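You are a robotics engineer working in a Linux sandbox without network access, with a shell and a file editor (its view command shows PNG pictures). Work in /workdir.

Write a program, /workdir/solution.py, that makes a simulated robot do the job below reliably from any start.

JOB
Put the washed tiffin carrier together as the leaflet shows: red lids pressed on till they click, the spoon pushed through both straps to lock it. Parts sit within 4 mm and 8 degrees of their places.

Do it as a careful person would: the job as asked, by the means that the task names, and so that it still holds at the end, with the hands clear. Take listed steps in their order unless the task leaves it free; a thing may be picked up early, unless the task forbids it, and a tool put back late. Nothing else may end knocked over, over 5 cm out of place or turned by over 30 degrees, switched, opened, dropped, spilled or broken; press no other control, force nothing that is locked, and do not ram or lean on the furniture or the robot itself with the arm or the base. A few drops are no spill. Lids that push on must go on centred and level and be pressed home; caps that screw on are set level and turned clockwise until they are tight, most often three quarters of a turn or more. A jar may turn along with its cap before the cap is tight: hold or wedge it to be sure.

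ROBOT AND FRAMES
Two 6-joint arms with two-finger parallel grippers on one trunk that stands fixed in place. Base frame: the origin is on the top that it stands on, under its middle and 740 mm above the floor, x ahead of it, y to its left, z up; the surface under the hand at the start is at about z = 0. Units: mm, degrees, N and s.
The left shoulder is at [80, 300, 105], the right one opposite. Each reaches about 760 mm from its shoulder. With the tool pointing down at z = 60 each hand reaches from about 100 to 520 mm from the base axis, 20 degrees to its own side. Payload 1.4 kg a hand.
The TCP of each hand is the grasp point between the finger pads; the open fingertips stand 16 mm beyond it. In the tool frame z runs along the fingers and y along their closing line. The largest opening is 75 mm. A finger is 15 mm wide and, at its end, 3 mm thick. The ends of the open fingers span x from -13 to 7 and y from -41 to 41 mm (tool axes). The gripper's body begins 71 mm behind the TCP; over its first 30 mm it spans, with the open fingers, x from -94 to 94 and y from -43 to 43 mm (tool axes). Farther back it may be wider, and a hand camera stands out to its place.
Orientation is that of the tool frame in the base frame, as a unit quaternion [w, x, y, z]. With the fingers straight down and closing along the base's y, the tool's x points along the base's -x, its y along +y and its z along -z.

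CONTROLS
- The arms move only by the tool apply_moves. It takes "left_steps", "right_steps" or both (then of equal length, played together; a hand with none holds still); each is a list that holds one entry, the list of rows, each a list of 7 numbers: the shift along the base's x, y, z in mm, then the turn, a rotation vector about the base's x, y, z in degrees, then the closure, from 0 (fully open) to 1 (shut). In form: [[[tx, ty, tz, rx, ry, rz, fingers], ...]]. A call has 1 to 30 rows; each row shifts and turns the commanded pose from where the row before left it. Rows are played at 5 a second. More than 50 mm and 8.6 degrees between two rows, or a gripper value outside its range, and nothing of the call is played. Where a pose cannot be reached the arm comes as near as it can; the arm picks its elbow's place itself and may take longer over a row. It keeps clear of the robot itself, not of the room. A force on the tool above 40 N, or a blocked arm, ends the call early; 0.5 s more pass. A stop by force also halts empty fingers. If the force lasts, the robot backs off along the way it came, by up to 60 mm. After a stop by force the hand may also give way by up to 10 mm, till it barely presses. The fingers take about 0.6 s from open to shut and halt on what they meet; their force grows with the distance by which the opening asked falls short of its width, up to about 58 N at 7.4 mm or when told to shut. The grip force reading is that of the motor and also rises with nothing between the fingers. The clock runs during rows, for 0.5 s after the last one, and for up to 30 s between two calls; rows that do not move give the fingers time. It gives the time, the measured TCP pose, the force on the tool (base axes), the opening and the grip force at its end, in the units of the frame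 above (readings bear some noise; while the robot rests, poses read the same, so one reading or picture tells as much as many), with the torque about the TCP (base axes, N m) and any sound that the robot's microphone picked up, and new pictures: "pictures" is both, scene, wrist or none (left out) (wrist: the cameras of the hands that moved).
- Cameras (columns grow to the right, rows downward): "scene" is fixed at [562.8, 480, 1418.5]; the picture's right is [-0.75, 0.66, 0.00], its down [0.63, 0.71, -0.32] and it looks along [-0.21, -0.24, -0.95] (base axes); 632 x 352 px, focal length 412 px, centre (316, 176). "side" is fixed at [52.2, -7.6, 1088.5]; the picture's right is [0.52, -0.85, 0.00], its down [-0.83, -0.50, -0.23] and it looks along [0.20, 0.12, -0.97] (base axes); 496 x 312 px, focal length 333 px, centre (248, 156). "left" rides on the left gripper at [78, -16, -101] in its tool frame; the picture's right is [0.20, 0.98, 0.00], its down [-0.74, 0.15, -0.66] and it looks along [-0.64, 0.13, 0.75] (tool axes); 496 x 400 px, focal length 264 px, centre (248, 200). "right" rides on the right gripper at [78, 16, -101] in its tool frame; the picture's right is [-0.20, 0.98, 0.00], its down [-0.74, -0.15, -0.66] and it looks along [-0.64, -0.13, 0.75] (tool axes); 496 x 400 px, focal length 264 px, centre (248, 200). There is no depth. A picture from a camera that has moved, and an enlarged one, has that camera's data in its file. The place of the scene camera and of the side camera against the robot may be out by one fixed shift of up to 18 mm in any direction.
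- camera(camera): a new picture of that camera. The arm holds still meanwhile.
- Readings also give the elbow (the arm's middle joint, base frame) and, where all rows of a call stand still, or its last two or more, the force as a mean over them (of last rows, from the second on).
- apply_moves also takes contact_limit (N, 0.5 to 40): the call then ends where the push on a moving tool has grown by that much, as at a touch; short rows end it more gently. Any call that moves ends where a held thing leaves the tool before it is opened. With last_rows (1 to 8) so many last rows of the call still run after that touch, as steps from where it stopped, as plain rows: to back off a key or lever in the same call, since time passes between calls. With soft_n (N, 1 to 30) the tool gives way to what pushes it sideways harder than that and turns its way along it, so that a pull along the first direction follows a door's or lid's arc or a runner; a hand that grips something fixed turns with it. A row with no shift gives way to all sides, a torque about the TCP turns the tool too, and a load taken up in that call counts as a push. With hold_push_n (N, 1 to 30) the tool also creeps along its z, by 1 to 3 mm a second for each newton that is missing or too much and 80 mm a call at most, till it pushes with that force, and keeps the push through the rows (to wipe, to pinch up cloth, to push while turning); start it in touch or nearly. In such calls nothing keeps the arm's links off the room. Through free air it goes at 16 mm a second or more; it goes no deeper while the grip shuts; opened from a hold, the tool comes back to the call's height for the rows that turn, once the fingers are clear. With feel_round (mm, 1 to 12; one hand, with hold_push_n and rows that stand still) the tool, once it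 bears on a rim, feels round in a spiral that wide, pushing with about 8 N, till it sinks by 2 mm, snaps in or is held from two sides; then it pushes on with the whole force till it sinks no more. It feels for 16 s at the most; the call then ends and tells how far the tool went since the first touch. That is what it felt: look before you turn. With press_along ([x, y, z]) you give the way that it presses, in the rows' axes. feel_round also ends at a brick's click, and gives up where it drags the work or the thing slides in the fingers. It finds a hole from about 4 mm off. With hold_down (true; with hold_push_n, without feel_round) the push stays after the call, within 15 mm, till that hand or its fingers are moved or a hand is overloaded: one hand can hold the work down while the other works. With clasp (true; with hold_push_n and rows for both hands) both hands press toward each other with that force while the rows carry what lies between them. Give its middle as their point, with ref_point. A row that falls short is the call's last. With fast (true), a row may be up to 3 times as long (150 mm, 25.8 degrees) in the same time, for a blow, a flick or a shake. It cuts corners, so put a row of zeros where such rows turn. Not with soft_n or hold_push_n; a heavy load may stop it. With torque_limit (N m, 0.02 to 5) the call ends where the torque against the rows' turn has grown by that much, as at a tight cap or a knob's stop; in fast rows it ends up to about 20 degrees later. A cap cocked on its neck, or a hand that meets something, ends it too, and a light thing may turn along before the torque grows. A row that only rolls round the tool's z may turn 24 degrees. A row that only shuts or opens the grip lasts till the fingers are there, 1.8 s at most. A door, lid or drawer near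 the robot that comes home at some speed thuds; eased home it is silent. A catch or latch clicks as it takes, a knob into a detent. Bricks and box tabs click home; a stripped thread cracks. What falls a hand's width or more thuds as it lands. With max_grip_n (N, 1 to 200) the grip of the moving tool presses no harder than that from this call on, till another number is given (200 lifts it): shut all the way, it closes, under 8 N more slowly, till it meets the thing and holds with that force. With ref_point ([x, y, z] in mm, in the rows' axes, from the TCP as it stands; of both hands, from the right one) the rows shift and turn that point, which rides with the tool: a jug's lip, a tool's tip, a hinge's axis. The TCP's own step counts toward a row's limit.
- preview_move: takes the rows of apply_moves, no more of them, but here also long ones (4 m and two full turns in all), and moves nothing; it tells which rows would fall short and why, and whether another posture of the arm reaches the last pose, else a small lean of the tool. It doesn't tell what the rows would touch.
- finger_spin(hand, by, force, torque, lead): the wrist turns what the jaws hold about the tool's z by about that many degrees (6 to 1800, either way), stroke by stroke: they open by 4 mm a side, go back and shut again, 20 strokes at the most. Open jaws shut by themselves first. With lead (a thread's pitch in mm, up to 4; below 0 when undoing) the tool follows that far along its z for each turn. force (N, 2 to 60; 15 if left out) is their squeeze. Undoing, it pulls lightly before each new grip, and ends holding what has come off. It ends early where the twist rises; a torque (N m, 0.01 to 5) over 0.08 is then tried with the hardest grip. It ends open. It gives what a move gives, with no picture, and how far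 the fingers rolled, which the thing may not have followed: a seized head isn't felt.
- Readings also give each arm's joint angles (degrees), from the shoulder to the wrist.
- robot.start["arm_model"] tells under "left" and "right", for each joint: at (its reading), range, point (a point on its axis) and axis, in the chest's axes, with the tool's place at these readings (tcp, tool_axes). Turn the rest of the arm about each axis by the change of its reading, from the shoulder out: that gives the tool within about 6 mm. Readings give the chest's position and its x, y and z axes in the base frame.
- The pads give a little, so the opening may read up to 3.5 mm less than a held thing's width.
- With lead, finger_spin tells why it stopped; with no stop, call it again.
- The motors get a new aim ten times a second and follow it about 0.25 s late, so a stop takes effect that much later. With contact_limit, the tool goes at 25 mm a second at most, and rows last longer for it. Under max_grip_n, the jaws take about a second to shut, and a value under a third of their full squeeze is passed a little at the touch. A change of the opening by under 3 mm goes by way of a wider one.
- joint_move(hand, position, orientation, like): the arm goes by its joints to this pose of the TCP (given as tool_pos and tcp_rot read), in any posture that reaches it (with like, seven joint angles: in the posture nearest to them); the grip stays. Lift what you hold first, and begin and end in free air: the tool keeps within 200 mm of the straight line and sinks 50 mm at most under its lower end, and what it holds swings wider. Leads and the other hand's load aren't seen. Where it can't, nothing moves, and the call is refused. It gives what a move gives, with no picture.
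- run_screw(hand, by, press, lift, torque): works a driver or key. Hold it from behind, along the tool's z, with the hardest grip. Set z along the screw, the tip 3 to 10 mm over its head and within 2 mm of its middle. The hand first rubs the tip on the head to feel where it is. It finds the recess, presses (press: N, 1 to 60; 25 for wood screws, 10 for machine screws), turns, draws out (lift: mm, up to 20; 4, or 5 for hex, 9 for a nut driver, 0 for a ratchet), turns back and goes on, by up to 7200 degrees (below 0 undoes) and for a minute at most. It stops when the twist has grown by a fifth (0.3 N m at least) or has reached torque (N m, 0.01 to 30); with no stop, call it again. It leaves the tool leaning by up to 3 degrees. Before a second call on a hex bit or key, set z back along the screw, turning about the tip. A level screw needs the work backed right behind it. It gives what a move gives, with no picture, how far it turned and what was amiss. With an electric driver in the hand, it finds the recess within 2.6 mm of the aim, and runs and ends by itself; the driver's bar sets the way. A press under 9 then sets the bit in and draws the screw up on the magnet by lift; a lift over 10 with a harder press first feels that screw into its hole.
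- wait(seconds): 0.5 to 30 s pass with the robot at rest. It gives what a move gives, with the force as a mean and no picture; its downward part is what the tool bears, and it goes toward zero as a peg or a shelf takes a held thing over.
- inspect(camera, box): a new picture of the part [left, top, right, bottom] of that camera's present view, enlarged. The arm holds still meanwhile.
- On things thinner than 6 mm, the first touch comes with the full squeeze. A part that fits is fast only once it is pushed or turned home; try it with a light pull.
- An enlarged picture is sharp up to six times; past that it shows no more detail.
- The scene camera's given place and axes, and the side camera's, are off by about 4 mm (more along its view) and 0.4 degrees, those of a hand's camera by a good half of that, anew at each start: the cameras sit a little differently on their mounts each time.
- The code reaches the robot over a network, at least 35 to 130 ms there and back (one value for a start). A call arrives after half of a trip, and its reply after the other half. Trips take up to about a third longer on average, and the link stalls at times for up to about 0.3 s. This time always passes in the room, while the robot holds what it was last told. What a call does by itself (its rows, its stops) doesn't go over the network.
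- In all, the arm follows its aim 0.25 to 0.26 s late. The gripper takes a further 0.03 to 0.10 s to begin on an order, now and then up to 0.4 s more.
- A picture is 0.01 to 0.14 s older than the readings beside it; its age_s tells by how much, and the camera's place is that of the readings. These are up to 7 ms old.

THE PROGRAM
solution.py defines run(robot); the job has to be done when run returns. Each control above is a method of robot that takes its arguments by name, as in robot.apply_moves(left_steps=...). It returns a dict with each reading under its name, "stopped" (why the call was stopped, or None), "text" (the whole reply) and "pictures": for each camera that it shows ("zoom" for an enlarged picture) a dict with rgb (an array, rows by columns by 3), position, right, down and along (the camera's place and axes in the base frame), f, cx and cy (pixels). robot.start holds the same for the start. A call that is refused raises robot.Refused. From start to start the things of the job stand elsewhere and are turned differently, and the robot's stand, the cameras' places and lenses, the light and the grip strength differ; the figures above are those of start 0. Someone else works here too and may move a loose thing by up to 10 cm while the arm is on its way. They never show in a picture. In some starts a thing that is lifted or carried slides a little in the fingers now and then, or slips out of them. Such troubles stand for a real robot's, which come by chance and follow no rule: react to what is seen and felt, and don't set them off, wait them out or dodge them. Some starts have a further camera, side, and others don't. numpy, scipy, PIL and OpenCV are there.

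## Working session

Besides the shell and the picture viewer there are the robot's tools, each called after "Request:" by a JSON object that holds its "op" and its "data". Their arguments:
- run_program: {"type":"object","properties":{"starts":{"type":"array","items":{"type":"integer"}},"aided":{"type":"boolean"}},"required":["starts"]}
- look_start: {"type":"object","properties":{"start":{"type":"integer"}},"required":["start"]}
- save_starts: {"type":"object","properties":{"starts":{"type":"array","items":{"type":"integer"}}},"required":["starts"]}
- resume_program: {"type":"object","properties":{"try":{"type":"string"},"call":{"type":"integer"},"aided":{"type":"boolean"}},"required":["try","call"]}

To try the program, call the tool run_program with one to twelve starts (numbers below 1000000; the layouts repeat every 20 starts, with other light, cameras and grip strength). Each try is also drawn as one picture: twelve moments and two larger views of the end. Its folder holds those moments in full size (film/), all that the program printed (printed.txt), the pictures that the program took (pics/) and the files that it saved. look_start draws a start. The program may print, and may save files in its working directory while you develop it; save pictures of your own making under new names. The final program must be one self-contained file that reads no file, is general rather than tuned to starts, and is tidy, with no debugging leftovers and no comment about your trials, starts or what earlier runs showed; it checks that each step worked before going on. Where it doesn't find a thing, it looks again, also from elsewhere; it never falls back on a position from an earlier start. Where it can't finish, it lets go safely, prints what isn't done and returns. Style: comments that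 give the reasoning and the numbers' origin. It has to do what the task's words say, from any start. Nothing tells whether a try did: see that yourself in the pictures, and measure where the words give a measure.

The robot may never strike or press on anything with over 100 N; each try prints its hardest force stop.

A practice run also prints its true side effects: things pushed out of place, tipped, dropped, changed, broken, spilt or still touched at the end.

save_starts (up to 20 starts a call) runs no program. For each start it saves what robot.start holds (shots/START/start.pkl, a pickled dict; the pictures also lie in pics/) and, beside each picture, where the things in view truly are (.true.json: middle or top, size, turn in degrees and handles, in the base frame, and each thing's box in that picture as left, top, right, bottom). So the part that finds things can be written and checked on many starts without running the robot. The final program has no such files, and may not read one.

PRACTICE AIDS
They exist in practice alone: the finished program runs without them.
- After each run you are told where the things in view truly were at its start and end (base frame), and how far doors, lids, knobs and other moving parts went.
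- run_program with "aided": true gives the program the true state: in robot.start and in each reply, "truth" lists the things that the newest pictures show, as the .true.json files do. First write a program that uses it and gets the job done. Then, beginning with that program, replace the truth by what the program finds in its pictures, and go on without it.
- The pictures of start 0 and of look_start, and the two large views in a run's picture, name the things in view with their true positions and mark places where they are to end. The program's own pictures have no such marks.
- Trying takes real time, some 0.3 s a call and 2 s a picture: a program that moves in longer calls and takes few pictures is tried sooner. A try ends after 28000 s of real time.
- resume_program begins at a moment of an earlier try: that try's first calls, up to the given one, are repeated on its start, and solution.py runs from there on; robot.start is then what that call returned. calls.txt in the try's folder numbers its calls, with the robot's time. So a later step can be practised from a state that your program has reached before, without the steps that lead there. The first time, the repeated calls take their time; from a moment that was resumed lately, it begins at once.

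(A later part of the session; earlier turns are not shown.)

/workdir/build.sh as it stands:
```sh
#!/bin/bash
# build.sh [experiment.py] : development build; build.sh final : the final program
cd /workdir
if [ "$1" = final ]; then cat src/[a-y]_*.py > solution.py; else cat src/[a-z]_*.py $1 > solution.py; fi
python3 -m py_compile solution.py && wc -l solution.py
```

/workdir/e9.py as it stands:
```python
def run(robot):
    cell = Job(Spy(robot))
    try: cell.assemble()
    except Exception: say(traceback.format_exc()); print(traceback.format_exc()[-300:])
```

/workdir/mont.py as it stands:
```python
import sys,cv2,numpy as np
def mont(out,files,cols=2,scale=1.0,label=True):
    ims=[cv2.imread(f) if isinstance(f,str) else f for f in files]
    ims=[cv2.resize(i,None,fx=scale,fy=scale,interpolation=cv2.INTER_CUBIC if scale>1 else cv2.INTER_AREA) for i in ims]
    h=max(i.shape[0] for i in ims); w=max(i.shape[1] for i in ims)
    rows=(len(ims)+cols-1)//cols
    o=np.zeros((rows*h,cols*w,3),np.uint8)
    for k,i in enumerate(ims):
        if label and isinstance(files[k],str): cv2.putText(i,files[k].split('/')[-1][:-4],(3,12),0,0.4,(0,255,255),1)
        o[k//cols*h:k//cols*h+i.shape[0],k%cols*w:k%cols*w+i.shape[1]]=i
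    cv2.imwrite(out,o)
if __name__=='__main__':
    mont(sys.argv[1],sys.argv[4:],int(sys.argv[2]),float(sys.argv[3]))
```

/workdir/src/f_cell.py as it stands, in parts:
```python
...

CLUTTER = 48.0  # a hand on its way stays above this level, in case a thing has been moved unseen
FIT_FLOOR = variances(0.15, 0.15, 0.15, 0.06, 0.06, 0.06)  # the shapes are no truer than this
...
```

```bash
cd /workdir && cat src/g_finding.py src/i_job.py src/z_debug.py
```

```text
# A find must show some likeness to its kind; more if any small ring or straight edge resembles it.
LIKE = {POT: 0.72, SPOON: 0.78, HANDLE: 0.62}
# Large things are looked for first: a tin's well looks much like a pot, and so does a red lid.
GROUPS = ((YELLOW_TRAY,), (CREAM_TRAY,), (FRAME, TWO_WELL_TIN, GROOVED_TIN, FLAT_LID, KNOB_LID),
          (POT_LID, LONG_DIVIDER, SHORT_DIVIDER, HANDLE), (POT, SPOON))
# Outward turns of an arm, times its bearings (upright, stretched up, folded), in which it may wait for a survey.
STANDBY = np.array([(-out, *bearing) for out in (0, 45, 90, -30)
                    for bearing in (REST[1:], (-10, 50, -30, 90, 90), (-10, 50, -30, 90, -90), (-32, 100, 62, 90, 0))])
FIXTURES = {LONG_DIVIDER: HOLDER, SHORT_DIVIDER: HOLDER, SPOON: RESTS}


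def far_or_near(in_camera):
    """The doubt of a thing's pose along the line of sight, from a camera whose height is off by about 12 mm."""
    sight = np.append(unit(inverse(in_camera)[:3, 3]), [0, 0, 0])
    return 12 ** 2 * np.outer(sight, sight)


class Finding(Cell):
    """The cell with its ways to find things of which it doesn't know where they are."""

    def __init__(self, robot):
        super().__init__(robot)
        # The fixed cameras may be out by a shift of up to 18 mm, and by 4 mm and 0.4 degrees more.
        self.posts = {name: self.belief.add(Node(None, lens.frame), 11, 11, 12, 0.4, 0.4, 0.4)
                      for name, lens in self.lenses.items() if name not in SIDE}
        self.missing, self.mirages = [], []

    def floor_at(self, spots):
        """The level of the table or tray at these spots, and how far they are from a tray's rim."""
        inside = np.max([(tray.shape.bounds[1, :2] - np.abs(carry(inverse(tray.pose), spots)[..., :2])).min(axis=-1)
                         for tray in self.trays], axis=0)
        return TRAY_FLOOR * (inside > 0), np.abs(inside - 2) - 2

    def overlook(self, camera, pictures, area):
        """The plan view from a camera, and a node for the axes of that view."""
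        for picture in pictures:
            picture.frame = camera.pose
        view = plan_view(pictures, area)
        return view, Node(camera, inverse(camera.pose) @ view.frame)

    def scan(self, name, spots):
        """A fixed camera's plan view of these spots, from pictures enlarged to nearly a pixel a millimetre."""
        lens, camera = self.snap(name), self.posts[name]
        seen, size = carry(inverse(camera.pose), spots), np.array([lens.width, lens.height])
        pixels, pictures = lens.pixels(seen), [lens]
        pixels = pixels[lens.inside(pixels, 0)]
        if len(pixels):
            tile = size * np.clip(lens.f / np.median(seen[:, 2]) / 0.9, 1 / 6, 1)
            low, high = bounds_of(pixels, 8)
            counts = np.ceil((high - low) / tile / 0.95).astype(int)
            for step in np.ndindex(*counts):
                share = np.where(counts > 1, step / np.maximum(counts - 1, 1), 0.5)
                corner = np.clip(low + (high - low - tile) * share, 0, size - tile)
                if ((pixels > corner) & (pixels < corner + tile)).all(axis=1).mean() > 0.006:
                    pictures.append(self.snap(name, [*corner, *(corner + tile)]))
        return self.overlook(camera, pictures, bounds_of(spots[:, :2], 20))

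    def judge(self, view, camera, kind, place):
        """Fit a thing of this kind near a place, if most of it would show."""
        part, back = Part(kind, None, place), inverse(view.frame)
        if self.in_view(view, camera, part) < 0.55:
            return None
        if kind.circle and kind.period:
            part.local = max((place @ upright(0, 0, 0, yaw) for yaw in range(0, kind.period, 6)),
                             key=lambda turned: Outline(view, kind.shape, back @ turned).lie(view, 2.5))
        doubt = variances(2.5, 2.5, 3 if kind is SPOON else 1, 0.4, 0.4, 3 if kind.period else 0.1) + far_or_near(back @ part.pose)
        return fit_pose(view, kind.shape, back @ part.pose, doubt, self.blockers(camera, part), 600)

    def detect(self, view, camera, kinds):
        """The best finds of these kinds (each as often as it is listed), as kinds and fits.

        Two things can't stand in one place, so the better of two such finds rules the other out.
        """
        standing = [(part.kind, part.pose) for part in (self.parts if self.room else self.trays) if part.parent is None and part.kind.radius]
        finds = []
        for kind in dict.fromkeys(kinds):
            own, fits = view.only(kind.colour), []
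            for place in likely_places(own, kind, TRAY_FLOOR / 2 + (kind is SPOON) * SPOON_REST):
                if self.room:
                    place[2, 3] += self.floor_at(place[:3, 3])[0] - TRAY_FLOOR / 2
                walled = self.room and self.room.solid.distance(carry(place, [30 * UP]))[0] < 10
                refuted = any(other is kind and norm(place[:2, 3] - at.place[:2]) < 20 for other, at in self.mirages)
                if len(fits) < kinds.count(kind) + (11 if kind.circle else 6) and not (
                        walled or refuted or any(overlap(kind, place, *other) for other in standing)):
                    fits += filter(None, [self.judge(own, camera, kind, place)])
            finds += [(kind, fit) for fit in fits if fit.likeness > LIKE.get(kind, 0.56)]
        wanted, result = list(kinds), []
        for kind, fit in sorted(finds, key=lambda find: -find[1].likeness):
            if kind in wanted and not any(overlap(kind, view.frame @ fit.in_camera, *other) for other in standing):
                wanted.remove(kind)
                standing.append((kind, view.frame @ fit.in_camera))
                result.append((kind, fit))
        return result

    def enter_find(self, part, camera, fit):
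        """Believe a part to stand on the table where a fit has it."""
        place = camera.pose @ fit.in_camera
        floor = self.floor_at(place[:3, 3])[0] if self.room else 0.0
        on_rests = part.kind is SPOON
        self.belief.reset(part, None, upright(*place[:2, 3], floor + on_rests * SPOON_REST, yaw_of(place)),
                          100, 100, 5 if on_rests else 0.2, 0.1, 0.1, 30 if part.kind.period else 0.1)
        # Such a small picture tells the direction well, but the distance hardly at all.
        noise = variances(1, 1, 1, 2, 2, 1) + 4 * far_or_near(fit.in_camera)
        self.belief.assume(part, camera, fit.in_camera, np.linalg.solve(np.eye(6) + fit.information @ noise, fit.information))

    def take_in(self, view, camera):
        """Look for the missing parts in a plan view; the trays first, since they tell where the room is."""
        for group in GROUPS:
            kinds = [part.kind for part in self.missing if part.kind in group]
            for kind, fit in self.detect(view, camera, kinds) if self.room or group in GROUPS[:2] else ():
                part = next(part for part in self.missing if part.kind is kind)
                self.enter_find(part, camera, fit)
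                self.missing.remove(part)
                self.parts += [other for other in self.everything if other.rides_on(part) and self.room]
                self.trays += [part] * (not self.room)
                view.frame = camera.pose
                say("found", kind.name, part.place.round(), round(yaw_of(part.pose)), round(fit.likeness, 2))
            if len(self.trays) == 2 and not self.room:
                yellow, cream = self.trays
                yaw = np.mean([wrapped(yaw_of(tray.pose), 90) for tray in self.trays])
                corner = upright(*(yellow.place + cream.place) / 2, yaw) @ pose(-BETWEEN_TRAYS)
                self.room = Part(ROOM, yellow, inverse(yellow.pose) @ corner)

    def stand_by(self, camera, spots, weights):
        """Take the arms to where they hide least of these spots from a camera. Returns which spots show."""
        shown = np.ones(len(spots), bool)
        for arm in self.arms:
            # A held part stays low. Turning outward has to wait till the walls are known.
            postures = STANDBY[3::4] if arm.held else STANDBY if self.room else STANDBY[:4]
            postures = postures[self.reach_on_the_way(arm).clearance(postures) > ROOMY]
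            present, hidden = arm.joints, []
            for joints in (*postures, present):
                arm.links.set_joints(joints)
                hidden.append(Shape(*arm.solids()).hides(spots, camera.place))
            costs = np.array(hidden) @ weights + norm((np.vstack([postures, present]) - present) * MM_PER_DEGREE) / 500
            best = int(np.argmin(costs))
            if best < len(postures):
                self.travel(arm, postures[best])
            shown &= ~hidden[best]
        return shown

    def sweep(self, spot):
        """Look round a spot with the hand camera that gets the best view from above."""
        for arm in sorted(self.arms, key=lambda arm: (bool(arm.held), -arm.side * spot[1])):
            self.rest(self.other(arm))
            views = self.viewpoints(arm, spot, (260, 330, 400), (50, 65, 80))
            if len(views):
                heights = (tool_pose(arm.side, views) @ arm.camera.local)[:, 2, 3]
                self.travel(arm, views[np.argmax(np.minimum(heights, 300) - norm((views - arm.joints) * MM_PER_DEGREE) / 10)])
                self.pause()
                return self.take_in(*self.overlook(arm.camera, [self.snap(arm.name)] * 2, bounds_of(spot[None, :2], 200)))

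    def search(self, near=None, hands=True):
        """Search for the missing parts on the whole table, or round a place.

        Each fixed camera looks twice, the second time at what the arms hid. Then the hands' cameras look.
        """
        spots = np.array([(x, y, 20.0) for x in np.arange(*TABLE[:, 0], 20) for y in np.arange(*TABLE[:, 1], 20)])
        if near is not None:
            spots = spots[norm((spots - near)[:, :2]) < 200]
        likely = np.exp(-(norm((spots - ((330, 0, 0) if near is None else near))[:, :2]) / (520 if near is None else 130)) ** 4)
        for name, camera in self.posts.items():
            weights = likely
            for _ in range(3 if near is None else 2):
                if self.missing and weights.max() > 0.3:
                    weights = np.where(self.stand_by(camera, spots, weights), 0.1 * weights, weights)
                    self.take_in(*self.scan(name, spots))
        if hands and self.room:
            likely = likely * (self.room.solid.distance(spots) > 15)
            while self.missing and likely.max() > 0.5:
                spot = spots[np.argmax(likely)]
                likely = likely * (norm(spots - spot) > (150 if near is None else 95))
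                self.sweep(spot)

    def survey(self, kinds):
        """Find the room and all the things in it."""
        self.missing = [self.belief.add(Part(kind, None, np.eye(4)), *np.zeros(6)) for kind in kinds]
        self.everything = self.missing + [self.belief.add(Part(FIXTURES[part.kind], part, np.eye(4)), *np.zeros(6))
                                          for part in self.missing if part.kind in FIXTURES]
        for arm in self.arms:
            self.rest(arm)
        self.search(hands=False)
        if not self.room:
            raise Trouble("the trays aren't seen")

    def leave_fixtures(self, part):
        for other in self.everything:
            if other.parent is part and other.kind in FIXTURES.values():
                self.belief.hand_over(other, None)

    def refind(self, part):
        """Search for a part that isn't where it was believed to be; what stands on it has gone with it."""
        self.leave_fixtures(part)
        self.belief.hand_over(part, None)
        self.mirages.append((part.kind, Node(self.room, inverse(self.room.pose) @ part.pose)))
        self.parts = [other for other in self.parts if not other.rides_on(part)]
        self.missing.append(part)
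        self.search(part.place)

    def known(self, kind):
        """The parts of a kind that stand on the table, after a search if none is known."""
        for attempt in range(3):
            parts = [part for part in self.parts if part.kind is kind and part.parent is None]
            if parts:
                return parts
            if attempt:
                self.mirages = []  # a close look may have been wrong to rule a place out
            if attempt < 2:
                self.search()
        raise Missing(f"the {kind.name} isn't found")

# ======================================================================================
# The job
# ======================================================================================

THINGS = (YELLOW_TRAY, CREAM_TRAY, FRAME, TWO_WELL_TIN, TWO_WELL_TIN, GROOVED_TIN, *[POT] * 4, *[POT_LID] * 4,
          LONG_DIVIDER, SHORT_DIVIDER, FLAT_LID, KNOB_LID, HANDLE, SPOON)


class Job(Handling):
    def clear_hands(self):
        """Open the empty hands that are down among the things, and raise them."""
        for arm in self.arms:
            if arm.tool.place[2] < 260:
                if not arm.held and arm.opening < arm.width + 1:
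                    self.set_opening(arm, arm.width + LET_GO)
                self.withdraw(arm, 40)

    def persist(self, step, *arguments):
        """Do a step; if something goes amiss, find out how things stand now and do it again."""
        trouble = None
        for attempt in range(8):
            try:
                if trouble:
                    self.clear_hands()
                    if isinstance(trouble, Lost):
                        self.refind(trouble.part)
                    elif attempt % 2 == 0:
                        self.put_down()
                return step(*arguments)
            except Trouble as error:
                trouble = error
                say("TROUBLE", error)
        raise trouble

    def put_down(self):
        """Stand a held part on the table, so that it can be taken anew."""
        for arm in self.arms:
            if arm.held:
                part = arm.held
                yaws = range(0, part.kind.period, 45) if part.kind.period else [0]
                seats = (self.table_seat(part.kind, upright(*spot, yaw)) for spot in self.free_spots(part)[::3] for yaw in yaws)
                seat = next((seat for seat in seats if self.rate_seat(arm, seat, inverse(part.local)[None]).max() > 0), None)
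                if seat is None:
                    raise Trouble(f"there is no place to put the {part.kind.name} down")
                self.place(arm, seat)

    def put(self, seat):
        def step():
            if seat.base.footing in self.missing:
                self.known(FRAME)
            arm = next((arm for arm in self.arms if arm.held), None) or self.fetch(seat, self.known(seat.kind))
            part = arm.held
            self.place(arm, seat)
            return part

        return self.persist(step)

    def put_tier(self, kind, below, frame):
        step = 4.0 if below is frame else below.kind.height - TIN_FOOT
        level = below.place[2] + step
        gates = (STRAP_TOP - level - (kind.height - 14), 6) if kind is not KNOB_LID else (6,)
        return self.put(Seat(kind, below, (0, 0, step), gates, 1.5, STRAP_TOP + 10 - level, frame))

    def fill(self, tin):
        pots = [self.put(Seat(POT, tin, (0, side * WELL, TIN_FLOOR), (3,), 2.2, 65)) for side in BOTH]
        for pot in pots:
            self.put(Seat(POT_LID, pot, (0, 0, POT_HEIGHT - POT_LID_SKIRT), (8,), 1.2))

    def learn_arm(self, arm):
        frame = self.known(FRAME)[0]
        self.rest(self.other(arm))
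        self.calibrate(arm, frame)
        return frame

    def assemble(self):
        self.survey(THINGS)
        for arm in self.arms:
            frame = self.persist(self.learn_arm, arm)
        tin = self.put_tier(TWO_WELL_TIN, frame, frame)
        self.fill(tin)
        deep = self.put_tier(GROOVED_TIN, tin, frame)
        self.put(Seat(LONG_DIVIDER, deep, (0, 0, TIN_FLOOR), (28,), 0.7, 75, early=10))
        self.put(Seat(SHORT_DIVIDER, deep, (0, 0, TIN_FLOOR), (28, 3), 0.7, 75, yaw=90))
        self.put(Seat(FLAT_LID, deep, (0, 0, TIN_FLOOR + DIVIDER_HEIGHT), (26, 3), 1.9, 80))
        tin = self.put_tier(TWO_WELL_TIN, deep, frame)
        self.fill(tin)
        lid = self.put_tier(KNOB_LID, tin, frame)
        self.put(Seat(HANDLE, frame, (0, 0, 163), (22, 3), 1.6, 40))

# ---------------- development only ----------------
import pickle, time, sys, traceback
np.set_printoptions(suppress=True, linewidth=200, precision=2)
LOG = open('log.txt', 'w'); STATE = dict(n=0, t=0.0, pic=0)
def say(*a): print(f"[{STATE['n']} {STATE['t']:.0f}s]", *a, file=LOG, flush=True)
class Spy:
    def __init__(s, r): s.r = r; s.start = r.start; s.Refused = r.Refused; s.truth = r.start.get('truth')
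    def __getattr__(s, name):
        def call(**k):
            STATE['n'] += 1; reply = getattr(s.r, name)(**k); STATE['t'] = reply.get('time_s', STATE['t'])
            if reply.get('truth'): s.truth = reply['truth']
            odd = {a: b for a, b in reply.items() if b is not None and not (a.startswith(('left_', 'right_', 'chest')) or a in ('text', 'time_s', 'pictures', 'truth') or 'joints allow' in a or 'times; it' in a or a in ('taken', 'head pan, tilt', 'stops so far'))}
            if odd: say('  reply', str(odd)[:300])
            return reply
        return call
_snap = Cell.snap
def snap(self, name, box=None):
    p = _snap(self, name, box); p.n = STATE['n']; p.name = name; STATE['pic'] += 1; p.pic = STATE['pic']; return p
Cell.snap = snap
_see = Cell.see
def see(self, picture, camera, part, *a, **k):
    guess = self.belief.relative(part, camera)[0]; doubt = self.belief.doubt(part, camera); blockers = self.blockers(camera, part); before = part.local
    t = time.process_time(); global fit_pose; fits = []; plain = fit_pose
    def spy(*a, **k): f = plain(*a, **k); fits.append(f); return f
    fit_pose = spy
    try: fit = _see(self, picture, camera, part, *a, **k)
    finally: fit_pose = plain
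    f = fit or max((f for f in fits if f), key=lambda f: f.score, default=None); n = getattr(picture, 'n', 0)
    say(f"  see {n} {part.kind.name}:", 'OK' if fit else 'NO', *[f and f"{f.support:.2f}/{f.surprise:.0f}/{f.count}" for f in fits], f and step_between(guess, f.in_camera).round(1), 'sd', np.sqrt(np.diag(doubt))[:3].round(1))
    STATE.setdefault('sees', []).append(dict(n=n, pic=getattr(picture, 'pic', 0), cam=getattr(picture, 'name', None), joints={a.name: a.joints for a in self.arms}, part=self.parts.index(part) if part in self.parts else -1, pose=part.pose, info=f and f.information, kind=part.kind.name, guess=guess, doubt=doubt, found=f and f.in_camera, ok=bool(fit), f=picture.f, centre=picture.centre, blockers=[(describe(s), T) for s, T in blockers], guessed=Outline(picture, part.shape, guess, blockers).pixels.astype(np.float32), pixels=f and Outline(picture, part.shape, f.in_camera, blockers).pixels.astype(np.float32), matched=f and f.matched))
    with open('sees.pkl', 'ab') as out: pickle.dump(STATE['sees'].pop(), out)
    return fit
Cell.see = see
def shapes_by_name():
    d = {k: v.shape for k, v in globals().items() if isinstance(v, Kind)}
    d.update({f'F{s}': FINGERS[s] for s in BOTH}); d.update({f'P{s}': PALMS[s] for s in BOTH}); d['RAIL'] = RAIL; return d
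def describe(s):
    if isinstance(s, Placed): return next((k for k, v in shapes_by_name().items() if v is s.inner), None), s.frame
    return ('rod', s.a, s.b, s.radius) if isinstance(s, Rod) else (None, None)
_glide = Cell.glide
def glide(self, arm, tool, point=(0, 0, 0), *a, **k):
    r = _glide(self, arm, tool, point, *a, **k); s, t = arm.miss(tool, point)
    say(f"    glide {arm.name[0]} z={carry(tool, point)[2]:.1f} miss", s.round(1), round(norm(t), 1), 'F', arm.force.round(0), r or ''); return r
Cell.glide = glide
def show_truth(cell, part):
    for x in cell.robot.truth or ():
        if norm(np.array(x['centre'][:2]) - part.place[:2]) < 12 and abs(x['foot_top_z'][0] - part.place[2]) < 8: say('   truth', x['name'], x['centre'], x['yaw'], x['tilt'], x['foot_top_z'], 'belief', part.place, round(yaw_of(part.pose), 1))
def traced(cls, name):
    plain = getattr(cls, name)
    def call(self, arm, *a, **k):
        say(name.upper(), arm.name, getattr(getattr(a[0], 'kind', None), 'name', '') if a else ''); part = arm.held
        r = plain(self, arm, *a, **k)
        if name == 'place': show_truth(self, part)
        if name == 'pick': say('   width', arm.width)
        return r
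    setattr(cls, name, call)
for _n in ('pick', 'place'): traced(Handling, _n)
def save_state(cell, tag):
    with open(f'state_{STATE["n"]:04d}.pkl', 'wb') as out: pickle.dump(dump(cell), out)
def dump(cell):
    nodes = cell.belief.nodes; ix = lambda n: None if n is None else nodes.index(n)
    return dict(cov=cell.belief.covariance, nodes=[(type(n).__name__, getattr(getattr(n, 'kind', None), 'name', None), ix(n.parent), n.local, getattr(n, 'errors', None), getattr(n, 'home', None)) for n in nodes],
                parts=[ix(p) for p in cell.parts], trays=[ix(p) for p in cell.trays], missing=[ix(p) for p in cell.missing], room=cell.room.local,
                arms=[(a.aim, a.sag, a.opening, ix(a.held)) for a in cell.arms])
def restore(cell, d):
    kinds = {v.name: v for v in globals().values() if isinstance(v, Kind)}; nodes = cell.belief.nodes
    while len(nodes) < len(d['nodes']) and d['nodes'][len(nodes)][1] is None: cell.posts['side'] = cell.belief.add(Node(None, np.eye(4)), *np.zeros(6))
    cell.everything = [cell.belief.add(Part(kinds[k], None, np.eye(4)), *np.zeros(6)) for _, k, *_ in d['nodes'][len(nodes):]]
    for n, (_, _, parent, local, errors, home) in zip(nodes, d['nodes']):
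        if errors is not None: n.errors, n.home = errors, home; n.set_joints(n.joints)
        else: n.parent, n.local = None if parent is None else nodes[parent], local
    cell.belief.covariance = d['cov']; cell.parts, cell.trays, cell.missing = ([nodes[k] for k in d[key]] for key in ('parts', 'trays', 'missing')); cell.room = Part(ROOM, cell.trays[0], d['room'])
    for a, (aim, sag, opening, held) in zip(cell.arms, d['arms']): a.aim, a.sag, a.opening, a.held = aim, sag, opening, None if held is None else nodes[held]
_put = Job.put
def put(self, seat):
    save_state(self, seat.kind.name); say('PUT', seat.kind.name, 'cpu', round(time.process_time())); return _put(self, seat)
Job.put = put
```

```bash
cd /workdir && cat src/h_handling.py; cat lg.sh ed.py vs.py
```

```text
# ======================================================================================
# Picking parts up and setting them down
# ======================================================================================

HOVER = 60.0  # from this far above a part, the hand's camera sees all of it
SPARE, LET_GO = 14.0, 6.0  # the opening beyond a part's width, to take it and to leave it
AMPLE = 8.0  # more clearance than this is no better
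GUARD = 18.0  # N; ends a move at a touch, and is more than the joints' friction shows
BORNE = 6.0  # N; with this much more force a part is known to rest on something
# How far a part may have shifted unseen (sigmas in its own axes): pushed along the table, turned
# as the pads close on it, or slid in the fingers.
PUSHED, BRUSHED = (8, 8, 0, 0, 0, 8), (1.5, 1.5, 0, 0, 0, 1.5)
PINCHED, SLID = (1.5, 1.5, 0.3, 1, 1, 3), (4, 4, 4, 7, 7, 7)


def levelled(frame):
    return upright(*frame[:3, 3], yaw_of(frame))


def coming_down(frames, low, high):
    """For each pose, some poses straight above it."""
    heights = np.linspace(low, high, max(3, int((high - low) / 20) + 1))
    return np.stack([shifted(frames, height * UP) for height in heights], axis=-3)


class Seat:
    """The place of a part: at `offset` in the axes of `base`, and turned by `yaw` against `guide`.

    The part comes down from `rise` above it. At the heights in `gates` it enters something tight,
    with `room` to either side. It is let go `early` above the seat.
    """

    def __init__(self, kind, base, offset, gates, room, rise=HOVER, guide=None, yaw=0.0, early=0.0):
        self.kind, self.base, self.offset, self.guide, self.yaw = kind, base, offset, guide or base, yaw
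        self.gates, self.room, self.rise, self.early = gates, room, rise, early

    @property
    def pose(self):
        return upright(*carry(levelled(self.base.pose), self.offset), yaw_of(self.guide.pose) + self.yaw)

    def ways(self):
        """The part's poses on each way in, and what each way costs."""
        return coming_down(self.pose @ self.kind.turns, self.early, self.rise), np.zeros(len(self.kind.turns))

    def misfit(self, part):
        """How far a part is from the seat: sideways, in height, in lean and in turn."""
        shift = part.place - self.pose[:3, 3]
        turn = wrapped(yaw_of(part.pose) - yaw_of(self.pose), part.kind.period) if part.kind.period else 0.0
        return norm(shift[:2]), shift[2], lean_of(part.pose), abs(turn)

    def holds(self, part):
        aside, height, lean, turn = self.misfit(part)
        return aside < 3.3 and abs(height) < 2.5 and lean < 4 and turn < 5


class Handling(Finding):
    """The cell with its ways to take and leave parts."""

    def rate(self, arm, ways, grips, opening, without=()):
        """For each way of a part and each grip, the ease with which an arm follows."""
        tools = ways[:, None] @ grips[:, None]
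        return self.reach(arm, opening, without, alone=True).ease(tools.reshape(-1, *tools.shape[2:])).reshape(tools.shape[:2])

    def rate_pick(self, arm, part, at=None):
        """Ease for each turn and grip. The fingertips may come close to the floor, so they are rated a little higher."""
        ways = coming_down(levelled(part.pose if at is None else at) @ part.kind.turns, 5, HOVER)
        return self.rate(arm, ways, part.kind.grips, part.kind.width + SPARE, [part])

    def rate_seat(self, arm, seat, grips, without=()):
        ways, costs = seat.ways()
        return self.rate(arm, ways, grips, seat.kind.width + LET_GO, without) - costs[:, None]

    def look(self, arm, part, play, loose=None):
        return self.see(self.photograph(arm, part), arm.camera, part, play, loose)

    def look_at_stack(self, arm, picture, top, play):
        """Update what a picture shows of a part and of those under it. Tells if any of them was seen."""
        shown = [part for part in top.lineage[::-1] if self.in_view(picture, arm.camera, part) > 0.15]
        return any([self.see(picture, arm.camera, part, play, top.footing) for part in shown])

    def check_base(self, arm, base, near):
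        """Make sure where a stack stands. A tilted hand's camera doesn't see what is right below it."""
        for view in self.views_of(arm, base, near)[:9:4]:
            self.travel(arm, view)
            if self.look_at_stack(arm, self.photograph(arm, *base.lineage), base, PUSHED):
                return
        raise Lost(base.footing)

    def look_at_seat(self, arm, seat):
        """Update the held part and what it goes onto, from one picture."""
        part = arm.held
        picture = self.photograph(arm, part, *([] if seat.base is self.room else [seat.base]))
        if not self.see(picture, arm.camera, part, SLID):
            raise Trouble(f"the {part.kind.name} isn't seen in the hand")
        if seat.base is not self.room:
            self.look_at_stack(arm, picture, seat.base, BRUSHED)

    def slide(self, arm, tool, start, end, point=(0, 0, 0), way=UP, stride=25.0):
        """Move along a line through a tool pose, from one distance to another, correcting as it goes."""
        for distance in np.linspace(start, end, int(abs(end - start) / stride + 0.999) + 1)[1:]:
            if self.glide(arm, shifted(tool, distance * way), point, contact_limit=GUARD):
                return False
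        return True

    def withdraw(self, arm, height):
        """Rise straight up, as far toward this height above the present place as the arm reaches."""
        here = arm.tool.pose
        heights = np.arange(0, height + 5, 5.0)
        within = joint_room(arm.joints_to(np.array([shifted(here, h * UP) for h in heights]))) > 1
        top = heights[max(np.argmin(np.append(within, False)) - 1, 0)]
        for step in np.linspace(0, top, int(top / 40) + 2)[1:]:
            ended = self.glide(arm, shifted(here, step * UP))
            if ended:
                raise Trouble(f"the {arm.name} hand was stopped as it rose: {ended}")

    def pick(self, arm, part, grip):
        """Take a part; `grip` is the tool's pose in the part's axes."""
        def tool(height=0.0):
            return shifted(levelled(part.pose) @ grip, height * UP)

        self.rest(self.other(arm))
        self.travel(arm, arm.joints_to(tool(HOVER)))
        self.set_opening(arm, part.kind.width + SPARE)
        # Just above the part the fingers can't touch it yet, whatever the first look got wrong.
        above = part.kind.height - carry(grip, FINGER_END)[:, 2].min() + 8
        for height, lower in ((HOVER, above), (above, 3)):
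            if not self.look(arm, part, PUSHED, part.footing):
                raise Lost(part)
            self.settle(arm, tool(height), 2.5 if height == HOVER else 1.0)
            if not self.slide(arm, tool(), height, lower, stride=15):
                raise Trouble(f"the fingers met something on their way to the {part.kind.name}")
        self.settle(arm, tool(), 1.0, tries=3)
        self.set_opening(arm, 0)
        if not part.kind.fills(arm.width):
            raise Trouble(f"the fingers closed to {arm.width:.1f} mm on the {part.kind.name}")
        self.leave_fixtures(part)
        self.belief.hand_over(part, arm.tool)
        self.belief.loosen(part, *PINCHED)
        arm.held = part
        self.withdraw(arm, HOVER)

    def creep(self, arm, tool, start, end, point, slack, way=UP):
        """Move the held part on in short steps. Tells if something bore it or stood in its way."""
        free = min(max(arm.force @ way, 2.0), 5.0)  # the joints' friction
        for distance in np.linspace(start, end, int(np.ceil((start - end) / 2.2)) + 1)[1:]:
            goal = shifted(tool, distance * way)
            if self.glide(arm, goal, point, slack) or (arm.force @ way > free + BORNE and arm.miss(goal, point)[0] @ way < -1):
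                return True
        return False

    def press(self, arm, force):
        """Push straight down, by aiming ever deeper, till the force is reached."""
        for _ in range(8):
            if arm.force[2] > force or self.play(arm, [joints_for(arm.side, shifted(tool_pose(arm.side, arm.aim), -1.5 * UP))]):
                return

    def enter(self, arm, seat, tool, gate):
        """Bring the held part from just above a gate through it; after the last one, down to its seat."""
        part, point = arm.held, arm.held.local[:3, 3]
        slack = 0.3 if seat.room < 1 else 0.5
        last = gate < seat.early + 10
        for attempt in range(8):
            self.look_at_seat(arm, seat)
            # If it catches again and again, the pictures are a little off: feel round that place.
            aside = rotation((0, 0, 137.5 * attempt)) @ (0.5 * seat.room * np.sqrt(max(attempt - 1, 0)), 0, 0)
            self.settle(arm, shifted(tool(gate + 3), aside), max(seat.room / 2, 0.5), point, slack)
            self.heard = ""
            borne = self.creep(arm, shifted(tool(), aside), gate + 3, seat.early - 4 if last else gate - 5, point, slack)
            if not borne and not last:
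                return gate - 5
            if part.kind is POT_LID:
                self.press(arm, 14 if "snap" in self.heard else 24)
            self.look_at_seat(arm, seat)
            _, height, lean, _ = seat.misfit(part)
            say("   enter", gate, attempt, borne, np.array(seat.misfit(part)), self.heard.strip())
            if "snap" in self.heard if part.kind is POT_LID else last and height < seat.early + 1.6 and lean < 2.5:
                return height
            self.glide(arm, tool(gate + 3), point)
        raise Trouble(f"the {part.kind.name} doesn't go into its place")

    def let_go(self, arm, base):
        part = arm.held
        self.belief.hand_over(part, None if base is self.room else base)
        arm.held = None
        self.set_opening(arm, max(arm.width, part.kind.width) + LET_GO)

    def place(self, arm, seat):
        """Bring the held part down to its seat and leave it there."""
        part = arm.held
        if not self.look(arm, part, SLID):
            raise Trouble(f"the {part.kind.name} isn't seen in the hand")
        eases = self.rate_seat(arm, seat, inverse(part.local)[None])[:, 0]
        if not np.isfinite(eases.max()):
            raise Trouble(f"the {part.kind.name} sits badly in the hand")
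        turn = part.kind.turns[np.argmax(eases)]

        def tool(height=0.0):
            return shifted(seat.pose @ turn @ inverse(part.local), height * UP)

        self.rest(self.other(arm))
        if seat.base is not self.room:
            self.check_base(arm, seat.base, arm.joints_to(tool(seat.rise)))
        self.travel(arm, arm.joints_to(tool(seat.rise)))
        self.look_at_seat(arm, seat)
        height = seat.rise
        self.settle(arm, tool(height), 2.0, part.local[:3, 3])
        for gate in seat.gates:
            if not self.slide(arm, tool(), height, gate + 3, part.local[:3, 3]):
                raise Trouble(f"the {part.kind.name} met something on its way down")
            height = self.enter(arm, seat, tool, gate)
        if seat.early:
            self.slide(arm, tool(), height, seat.early, part.local[:3, 3], stride=7)
        elif arm.force[2] > BORNE:
            self.glide(arm, arm.tool.pose)  # takes the load off, or the hand would drop as it opens
        self.let_go(arm, seat.base)
        self.belief.reset(part, part.parent, seat.pose @ turn if part.parent is None else inverse(seat.base.pose) @ seat.pose @ turn,
                          seat.room / 2, seat.room / 2, 0.4, 0.3, 0.3, 1.0)
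        self.withdraw(arm, min(seat.rise, HOVER))
        say("   after", bool(self.look(arm, part, SLID)), np.array(seat.misfit(part)))
        self.withdraw(arm, seat.rise - min(seat.rise, HOVER))

    # ---- choosing

    def free_spots(self, part):
        """Level places with room round them, the best first."""
        spots = np.array([(x, y, 0.0) for x in range(130, 520, 20) for y in range(-260, 261, 20)])
        spots[:, 2], from_rim = self.floor_at(spots)
        reach = part.kind.radius + 6
        level = from_rim > reach
        others = [other.solid for other in self.parts if other is not part]
        gaps = np.min([solid.distance(spots + height * UP) for height in (4, 25)
                       for solid in others + self.stand + [Placed(self.room.shape.solids[0], self.room.pose)]], axis=0) - reach
        worth = np.minimum(gaps, 70) - norm(spots[:, :2] - (280, 0)) / 6
        return spots[[k for k in np.argsort(-worth) if level[k] and gaps[k] > 12]]

    def table_seat(self, kind, place):
        in_room = inverse(self.room.pose) @ place
        return Seat(kind, self.room, in_room[:3, 3], (3,), 4.0, yaw=yaw_of(in_room))

    def relay(self, part, taker, wanted):
        """Stand a part where `taker` can get the grip that it wants (a worth for each grip)."""
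        kind, best = part.kind, (-np.inf,)
        picks = {arm: self.rate_pick(arm, part) for arm in self.arms}
        yaws = range(0, kind.period, 30) if kind.period else [0]
        for count, (spot, yaw) in enumerate(itertools.product(self.free_spots(part)[::2], yaws)):
            at = upright(*spot, yaw)
            loss = (np.minimum(self.rate_pick(taker, part, at).max(axis=0) - AMPLE, 0) + wanted).max() - wanted.max()
            for giver in self.arms if loss > -3 else ():
                eases = np.minimum(self.rate_pick(giver, part, at).max(axis=0), picks[giver].max(axis=0))
                worths = np.minimum(eases, AMPLE) - kind.costs + loss
                if worths.max() > best[0]:
                    best = (worths.max(), giver, int(np.argmax(worths)), at)
            if best[0] > AMPLE - 2 - count / 10:
                break
        if len(best) == 1:
            raise Trouble(f"no hand can take the {kind.name}")
        _, giver, grip, at = best
        say("relay", kind.name, giver.name, best[0], at[:3, 3], yaw_of(at), count)
        self.pick(giver, part, kind.turns[np.argmax(picks[giver][:, grip])] @ kind.grips[grip])
        self.place(giver, self.table_seat(kind, at))

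    def fetch(self, seat, parts):
        """Take one of these parts with a hand and a grip that can also bring it to the seat."""
        kind = seat.kind
        for relays in range(3):
            wanted = {arm: np.minimum(self.rate_seat(arm, seat, kind.grips, parts if len(parts) == 1 else ()).max(axis=0), AMPLE)
                      - kind.costs for arm in self.arms}
            taker = max(self.arms, key=lambda arm: wanted[arm].max())
            if not np.isfinite(wanted[taker].max()):
                raise Trouble(f"no hand can bring the {kind.name} to its place")
            choices = []
            for part, arm in itertools.product(parts, self.arms):
                picks = self.rate_pick(arm, part)
                worths = np.minimum(wanted[arm], picks.max(axis=0) - kind.costs)
                grip = int(np.argmax(worths))
                turn = int(np.argmax(picks[:, grip]))
                choices.append((worths[grip] + picks[turn, grip] / 100, picks.max(), part, arm, kind.turns[turn] @ kind.grips[grip]))
            worth, _, part, arm, grip = max(choices, key=lambda choice: choice[0])
            say("fetch", kind.name, arm.name, "worth", worth, "wanted", taker.name, wanted[taker].max(), part.place, "tilt", 180 - lean_of(grip))
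            if worth > min(wanted[taker].max() - 1, 3) or (relays and np.isfinite(worth)):
                return self.pick(arm, part, grip) or arm
            self.relay(max(choices, key=lambda choice: choice[1])[2], taker, wanted[taker])
        raise Trouble(f"no good hold on the {kind.name}")
#!/bin/bash
# lg.sh run [from call] [to call] : compact log
d=$(ls -d /workdir/runs/$1* | head -1)
awk -v a=${2:-0} -v b=${3:-99999} '{n=substr($1,2)+0; if ($1 !~ /^\[/ || (n>=a && n<=b)) print}' $d/log.txt | sed -e 's/  */ /g' -e 's/\[ /[/g' -e 's/ \]/]/g' -e 's/^\[\([0-9]*\) [0-9]*s\]/\1/' | cut -c1-${W:-190}
def sub(f,a,b,n=1):
    f='/workdir/src/'+f; s=open(f).read(); assert s.count(a)>=1,(f,a); open(f,'w').write(s.replace(a,b) if n==0 else s.replace(a,b,n))
def between(f,a,b,new):
    f='/workdir/src/'+f; s=open(f).read(); i=s.index(a); j=s.index(b,i+1) if b else len(s); open(f,'w').write(s[:i]+new+s[j:])
# vs.py run n1 n2 ... : draw the logged fits (green matched, red unmatched; blue = guess when no fit) -> tmp/a.png
import sys,glob,pickle,cv2,numpy as np,os
from mont import mont
d=glob.glob(f'/workdir/runs/{sys.argv[1]}*')[0]; f=open(d+'/sees.pkl','rb'); R=[]
while True:
    try: R.append(pickle.load(f))
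    except EOFError: break
files=[p for p in sorted(glob.glob(d+'/pics/*.png'),key=lambda p:int(os.path.basename(p).split('_')[0])) if not os.path.basename(p).startswith('000')]
s=float(os.environ.get('S',1.5)); ims=[]
for n in map(int,sys.argv[2:]):
    rs=[r for r in R if r['n']==n]; im=cv2.resize(cv2.imread(files[rs[0]['pic']-1]),None,fx=s,fy=s,interpolation=cv2.INTER_CUBIC)
    for r in rs if not os.environ.get('RAW') else ():
        if r['pixels'] is not None:
            for p,m in zip(r['pixels'],r['matched']): cv2.circle(im,tuple((((p+.5)*s-.5)*16).round().astype(int).tolist()),9,(0,255,0) if m>.5 else (0,0,255),-1,cv2.LINE_AA,4)
        if not r['ok']:
            for p in r['guessed']: cv2.circle(im,tuple((((p+.5)*s-.5)*16).round().astype(int).tolist()),9,(255,128,0),-1,cv2.LINE_AA,4)
    cv2.putText(im,str(n),(3,14),0,.5,(0,255,255)); ims.append(im)
if os.path.exists('/workdir/tmp/a.png'): os.remove('/workdir/tmp/a.png')
mont('/workdir/tmp/a.png',ims,min(int(os.environ.get('C',2)),len(ims)))
```

```bash
cd /workdir && sed -i 's/^CLUTTER = 48.0/CLUTTER = 64.0/' src/f_cell.py && ./build.sh e9.py
```

```text
2327 solution.py
```

Request:
{"op": "run_program", "data": {"starts": [0,1,4,3], "aided": true}}

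```text
start 0: the program ran to its end; ended at 772 s after 654 calls; force stops 0; side effects: tiffin long is still touched; picture: runs/017_start0/film.png
truly, at the start (base frame, mm): tiffin frame middle [350.0, 150.0, 92.0], turned -90.0 degrees; two-well tin middle [290.0, 330.0, 28.0], turned -50.0 degrees; pickle pot middle [149.0, -2.0, 15.0], turned -73.0 degrees; pickle pot middle [112.0, -107.0, 15.0], turned 62.0 degrees; two-well tin middle [290.0, 490.0, 28.0], turned -50.0 degrees; pickle pot middle [374.0, -381.0, 15.0], turned -99.0 degrees; pickle pot middle [295.0, -219.0, 19.0], turned -90.0 degrees; deep grooved tin middle [450.0, 330.0, 33.0], turned -50.0 degrees; long divider middle [495.0, -180.0, 18.0], turned -90.0 degrees; short divider middle [445.0, -180.0, 18.0], turned -90.0 degrees; flat inner lid middle [468.0, -25.0, 11.0], turned -90.0 degrees; black-knobbed lid middle [450.0, 490.0, 15.0], turned -90.0 degrees; carrying handle middle [340.0, -287.0, 32.0], turned 0.0 degrees; locking spoon middle [235.0, -90.0, 14.0], turned -90.0 degrees; pickle pot lid middle [368.0, 15.0, 9.0], turned -90.0 degrees; pickle pot lid middle [309.0, -64.0, 9.0], turned 92.0 degrees
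truly, at the end (base frame, mm): tiffin frame middle [351.0, 150.0, 92.0], turned -90.0 degrees; two-well tin middle [290.0, 330.0, 28.0], turned -50.0 degrees; pickle pot middle [323.0, 149.0, 23.0], turned -80.0 degrees; pickle pot middle [112.0, -107.0, 15.0], turned 62.0 degrees; two-well tin middle [352.0, 149.0, 28.0], turned -90.0 degrees; pickle pot middle [374.0, -381.0, 15.0], turned -99.0 degrees; pickle pot middle [382.0, 149.0, 23.0], turned -58.0 degrees; deep grooved tin middle [352.0, 150.0, 76.0], turned -90.0 degrees; long divider middle [168.0, 118.0, 116.0], turned 180.0 degrees; short divider middle [445.0, -180.0, 18.0], turned -90.0 degrees; flat inner lid middle [468.0, -25.0, 11.0], turned -90.0 degrees; black-knobbed lid middle [450.0, 490.0, 15.0], turned -90.0 degrees; carrying handle middle [340.0, -287.0, 32.0], turned 0.0 degrees; locking spoon middle [235.0, -91.0, 14.0], turned -90.0 degrees; pickle pot lid middle [323.0, 149.0, 36.0], turned -24.0 degrees; pickle pot lid middle [382.0, 149.0, 36.0], turned 122.0 degrees
step
    self.place(arm, seat)
    ~~~~~~~~~~^^^^^^^^^^^
  File "solution.py", line 2298, in call
    r = plain(self, arm, *a, **k)
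  File "solution.py", line 2067, in place
    raise Trouble(f"the {part.kind.name} sits badly in the hand")
<run_path>.Trouble: the long divider sits badly in the hand

start 1: the program ran to its end; ended at 806 s after 652 calls; force stops 0; side effects: tiffin long is still touched; picture: runs/017_start1/film.png
truly, at the start (base frame, mm): tiffin frame middle [350.0, 150.0, 92.0], turned -90.0 degrees; two-well tin middle [290.0, 330.0, 28.0], turned -50.0 degrees; pickle pot middle [246.0, 113.0, 15.0], turned 122.0 degrees; pickle pot middle [72.0, 89.0, 15.0], turned -161.0 degrees; two-well tin middle [290.0, 490.0, 28.0], turned -50.0 degrees; pickle pot middle [295.0, -141.0, 19.0], turned -90.0 degrees; pickle pot middle [212.0, -373.0, 15.0], turned 88.0 degrees; deep grooved tin middle [450.0, 330.0, 33.0], turned -50.0 degrees; long divider middle [495.0, -180.0, 18.0], turned -90.0 degrees; short divider middle [445.0, -180.0, 18.0], turned -90.0 degrees; flat inner lid middle [629.0, -222.0, 7.0], turned 123.0 degrees; black-knobbed lid middle [450.0, 490.0, 15.0], turned -90.0 degrees; carrying handle middle [340.0, -287.0, 32.0], turned 0.0 degrees; locking spoon middle [235.0, -90.0, 14.0], turned -90.0 degrees; pickle pot lid middle [368.0, 15.0, 9.0], turned -90.0 degrees; pickle pot lid middle [161.0, 118.0, 5.0], turned -108.0 degrees
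truly, at the end (base frame, mm): tiffin frame middle [380.0, 157.0, 92.0], turned -90.0 degrees; two-well tin middle [290.0, 330.0, 28.0], turned -50.0 degrees; pickle pot middle [353.0, 157.0, 23.0], turned -136.0 degrees; pickle pot middle [72.0, 89.0, 15.0], turned -161.0 degrees; two-well tin middle [381.0, 158.0, 28.0], turned -90.0 degrees; pickle pot middle [411.0, 158.0, 23.0], turned 34.0 degrees; pickle pot middle [212.0, -373.0, 15.0], turned 88.0 degrees; deep grooved tin middle [381.0, 159.0, 76.0], turned -90.0 degrees; long divider middle [382.0, 163.0, 163.0], turned 90.0 degrees; short divider middle [445.0, -180.0, 18.0], turned -90.0 degrees; flat inner lid middle [629.0, -222.0, 7.0], turned 123.0 degrees; black-knobbed lid middle [450.0, 490.0, 15.0], turned -90.0 degrees; carrying handle middle [340.0, -287.0, 32.0], turned 0.0 degrees; locking spoon middle [236.0, -91.0, 14.0], turned -90.0 degrees; pickle pot lid middle [353.0, 157.0, 36.0], turned -37.0 degrees; pickle pot lid middle [161.0, 118.0, 5.0], turned -108.0 degrees
step
    self.place(arm, seat)
    ~~~~~~~~~~^^^^^^^^^^^
  File "solution.py", line 2298, in call
    r = plain(self, arm, *a, **k)
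  File "solution.py", line 2067, in place
    raise Trouble(f"the {part.kind.name} sits badly in the hand")
<run_path>.Trouble: the long divider sits badly in the hand

start 4: the program ran to its end; ended at 547 s after 413 calls; force stops 0; side effects: tiffin cap0 is still touched; picture: runs/017_start4/film.png
truly, at the start (base frame, mm): tiffin frame middle [300.0, 0.0, 92.0], turned -90.0 degrees; two-well tin middle [240.0, 181.0, 28.0], turned -51.0 degrees; pickle pot middle [124.0, -17.0, 15.0], turned 125.0 degrees; pickle pot middle [258.0, -282.0, 19.0], turned -154.0 degrees; two-well tin middle [244.0, 341.0, 28.0], turned -51.0 degrees; pickle pot middle [544.0, -345.0, 15.0], turned 94.0 degrees; pickle pot middle [24.0, -173.0, 15.0], turned -139.0 degrees; deep grooved tin middle [400.0, 178.0, 33.0], turned -51.0 degrees; long divider middle [445.0, -330.0, 18.0], turned -90.0 degrees; short divider middle [395.0, -330.0, 18.0], turned -90.0 degrees; flat inner lid middle [418.0, -175.0, 11.0], turned -90.0 degrees; black-knobbed lid middle [404.0, 338.0, 15.0], turned -91.0 degrees; carrying handle middle [290.0, -437.0, 32.0], turned 0.0 degrees; locking spoon middle [185.0, -240.0, 14.0], turned -90.0 degrees; pickle pot lid middle [265.0, -121.0, 9.0], turned -69.0 degrees; pickle pot lid middle [318.0, -213.0, 9.0], turned -90.0 degrees
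truly, at the end (base frame, mm): tiffin frame middle [299.0, 2.0, 92.0], turned -90.0 degrees; two-well tin middle [299.0, 4.0, 28.0], turned -90.0 degrees; pickle pot middle [329.0, 3.0, 23.0], turned -86.0 degrees; pickle pot middle [271.0, 6.0, 23.0], turned -103.0 degrees; two-well tin middle [244.0, 341.0, 28.0], turned -51.0 degrees; pickle pot middle [544.0, -345.0, 15.0], turned 94.0 degrees; pickle pot middle [24.0, -173.0, 15.0], turned -139.0 degrees; deep grooved tin middle [400.0, 178.0, 33.0], turned -51.0 degrees; flat inner lid middle [419.0, -177.0, 11.0], turned -90.0 degrees; black-knobbed lid middle [404.0, 338.0, 15.0], turned -91.0 degrees; carrying handle middle [291.0, -439.0, 32.0], turned 0.0 degrees; locking spoon middle [187.0, -242.0, 14.0], turned -90.0 degrees; pickle pot lid middle [344.0, -53.0, 55.0], turned -41.0 degrees; pickle pot lid middle [319.0, -215.0, 9.0], turned -90.0 degrees; pickle pot lid middle [453.0, -431.0, 9.0], turned -2.0 degrees; pickle pot lid middle [329.0, -302.0, 9.0], turned -180.0 degrees
rm, seat, tool, gate)
  File "solution.py", line 2046, in enter
    self.look_at_seat(arm, seat)
    ~~~~~~~~~~~~~~~~~^^^^^^^^^^^
  File "solution.py", line 1967, in look_at_seat
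    raise Trouble(f"the {part.kind.name} isn't seen in the hand")
<run_path>.Trouble: the red lid isn't seen in the hand

start 3: the program ran to its end; ended at 1027 s after 614 calls; force stops 0; side effects: tiffin tin0 is still touched; picture: runs/017_start3/film.png
truly, at the start (base frame, mm): tiffin frame middle [229.0, 152.0, 92.0], turned 3.0 degrees; two-well tin middle [290.0, 330.0, 28.0], turned -50.0 degrees; pickle pot middle [579.0, -146.0, 15.0], turned -58.0 degrees; pickle pot middle [586.0, -272.0, 15.0], turned 15.0 degrees; two-well tin middle [290.0, 490.0, 28.0], turned -50.0 degrees; pickle pot middle [57.0, -89.0, 15.0], turned 162.0 degrees; pickle pot middle [494.0, -279.0, 19.0], turned 7.0 degrees; deep grooved tin middle [450.0, 330.0, 33.0], turned -50.0 degrees; long divider middle [495.0, -180.0, 18.0], turned -90.0 degrees; short divider middle [445.0, -180.0, 18.0], turned -90.0 degrees; flat inner lid middle [468.0, -25.0, 11.0], turned -90.0 degrees; black-knobbed lid middle [450.0, 490.0, 15.0], turned -90.0 degrees; carrying handle middle [336.0, -362.0, 28.0], turned 169.0 degrees; locking spoon middle [235.0, -90.0, 14.0], turned -90.0 degrees; pickle pot lid middle [475.0, 125.0, 5.0], turned 172.0 degrees; pickle pot lid middle [319.0, 24.0, 9.0], turned 104.0 degrees
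truly, at the end (base frame, mm): tiffin frame middle [139.0, 181.0, 92.0], turned 44.0 degrees; two-well tin middle [268.0, 428.0, 267.0], turned 52.0 degrees; pickle pot middle [579.0, -146.0, 15.0], turned -58.0 degrees; pickle pot middle [586.0, -272.0, 15.0], turned 15.0 degrees; two-well tin middle [290.0, 490.0, 28.0], turned -50.0 degrees; pickle pot middle [57.0, -89.0, 15.0], turned 162.0 degrees; pickle pot middle [494.0, -279.0, 19.0], turned 7.0 degrees; deep grooved tin middle [450.0, 330.0, 33.0], turned -50.0 degrees; long divider middle [495.0, -180.0, 18.0], turned -90.0 degrees; flat inner lid middle [468.0, -25.0, 11.0], turned -90.0 degrees; black-knobbed lid middle [450.0, 490.0, 15.0], turned -90.0 degrees; carrying handle middle [336.0, -362.0, 28.0], turned 169.0 degrees; locking spoon middle [235.0, -90.0, 14.0], turned -90.0 degrees; pickle pot lid middle [475.0, 125.0, 5.0], turned 172.0 degrees; pickle pot lid middle [319.0, 24.0, 9.0], turned 104.0 degrees; pickle pot lid middle [354.0, -217.0, 9.0], turned -66.0 degrees
step
    self.place(arm, seat)
    ~~~~~~~~~~^^^^^^^^^^^
  File "solution.py", line 2298, in call
    r = plain(self, arm, *a, **k)
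  File "solution.py", line 2064, in place
    raise Trouble(f"the {part.kind.name} isn't seen in the hand")
<run_path>.Trouble: the two-well tin isn't seen in the hand
```

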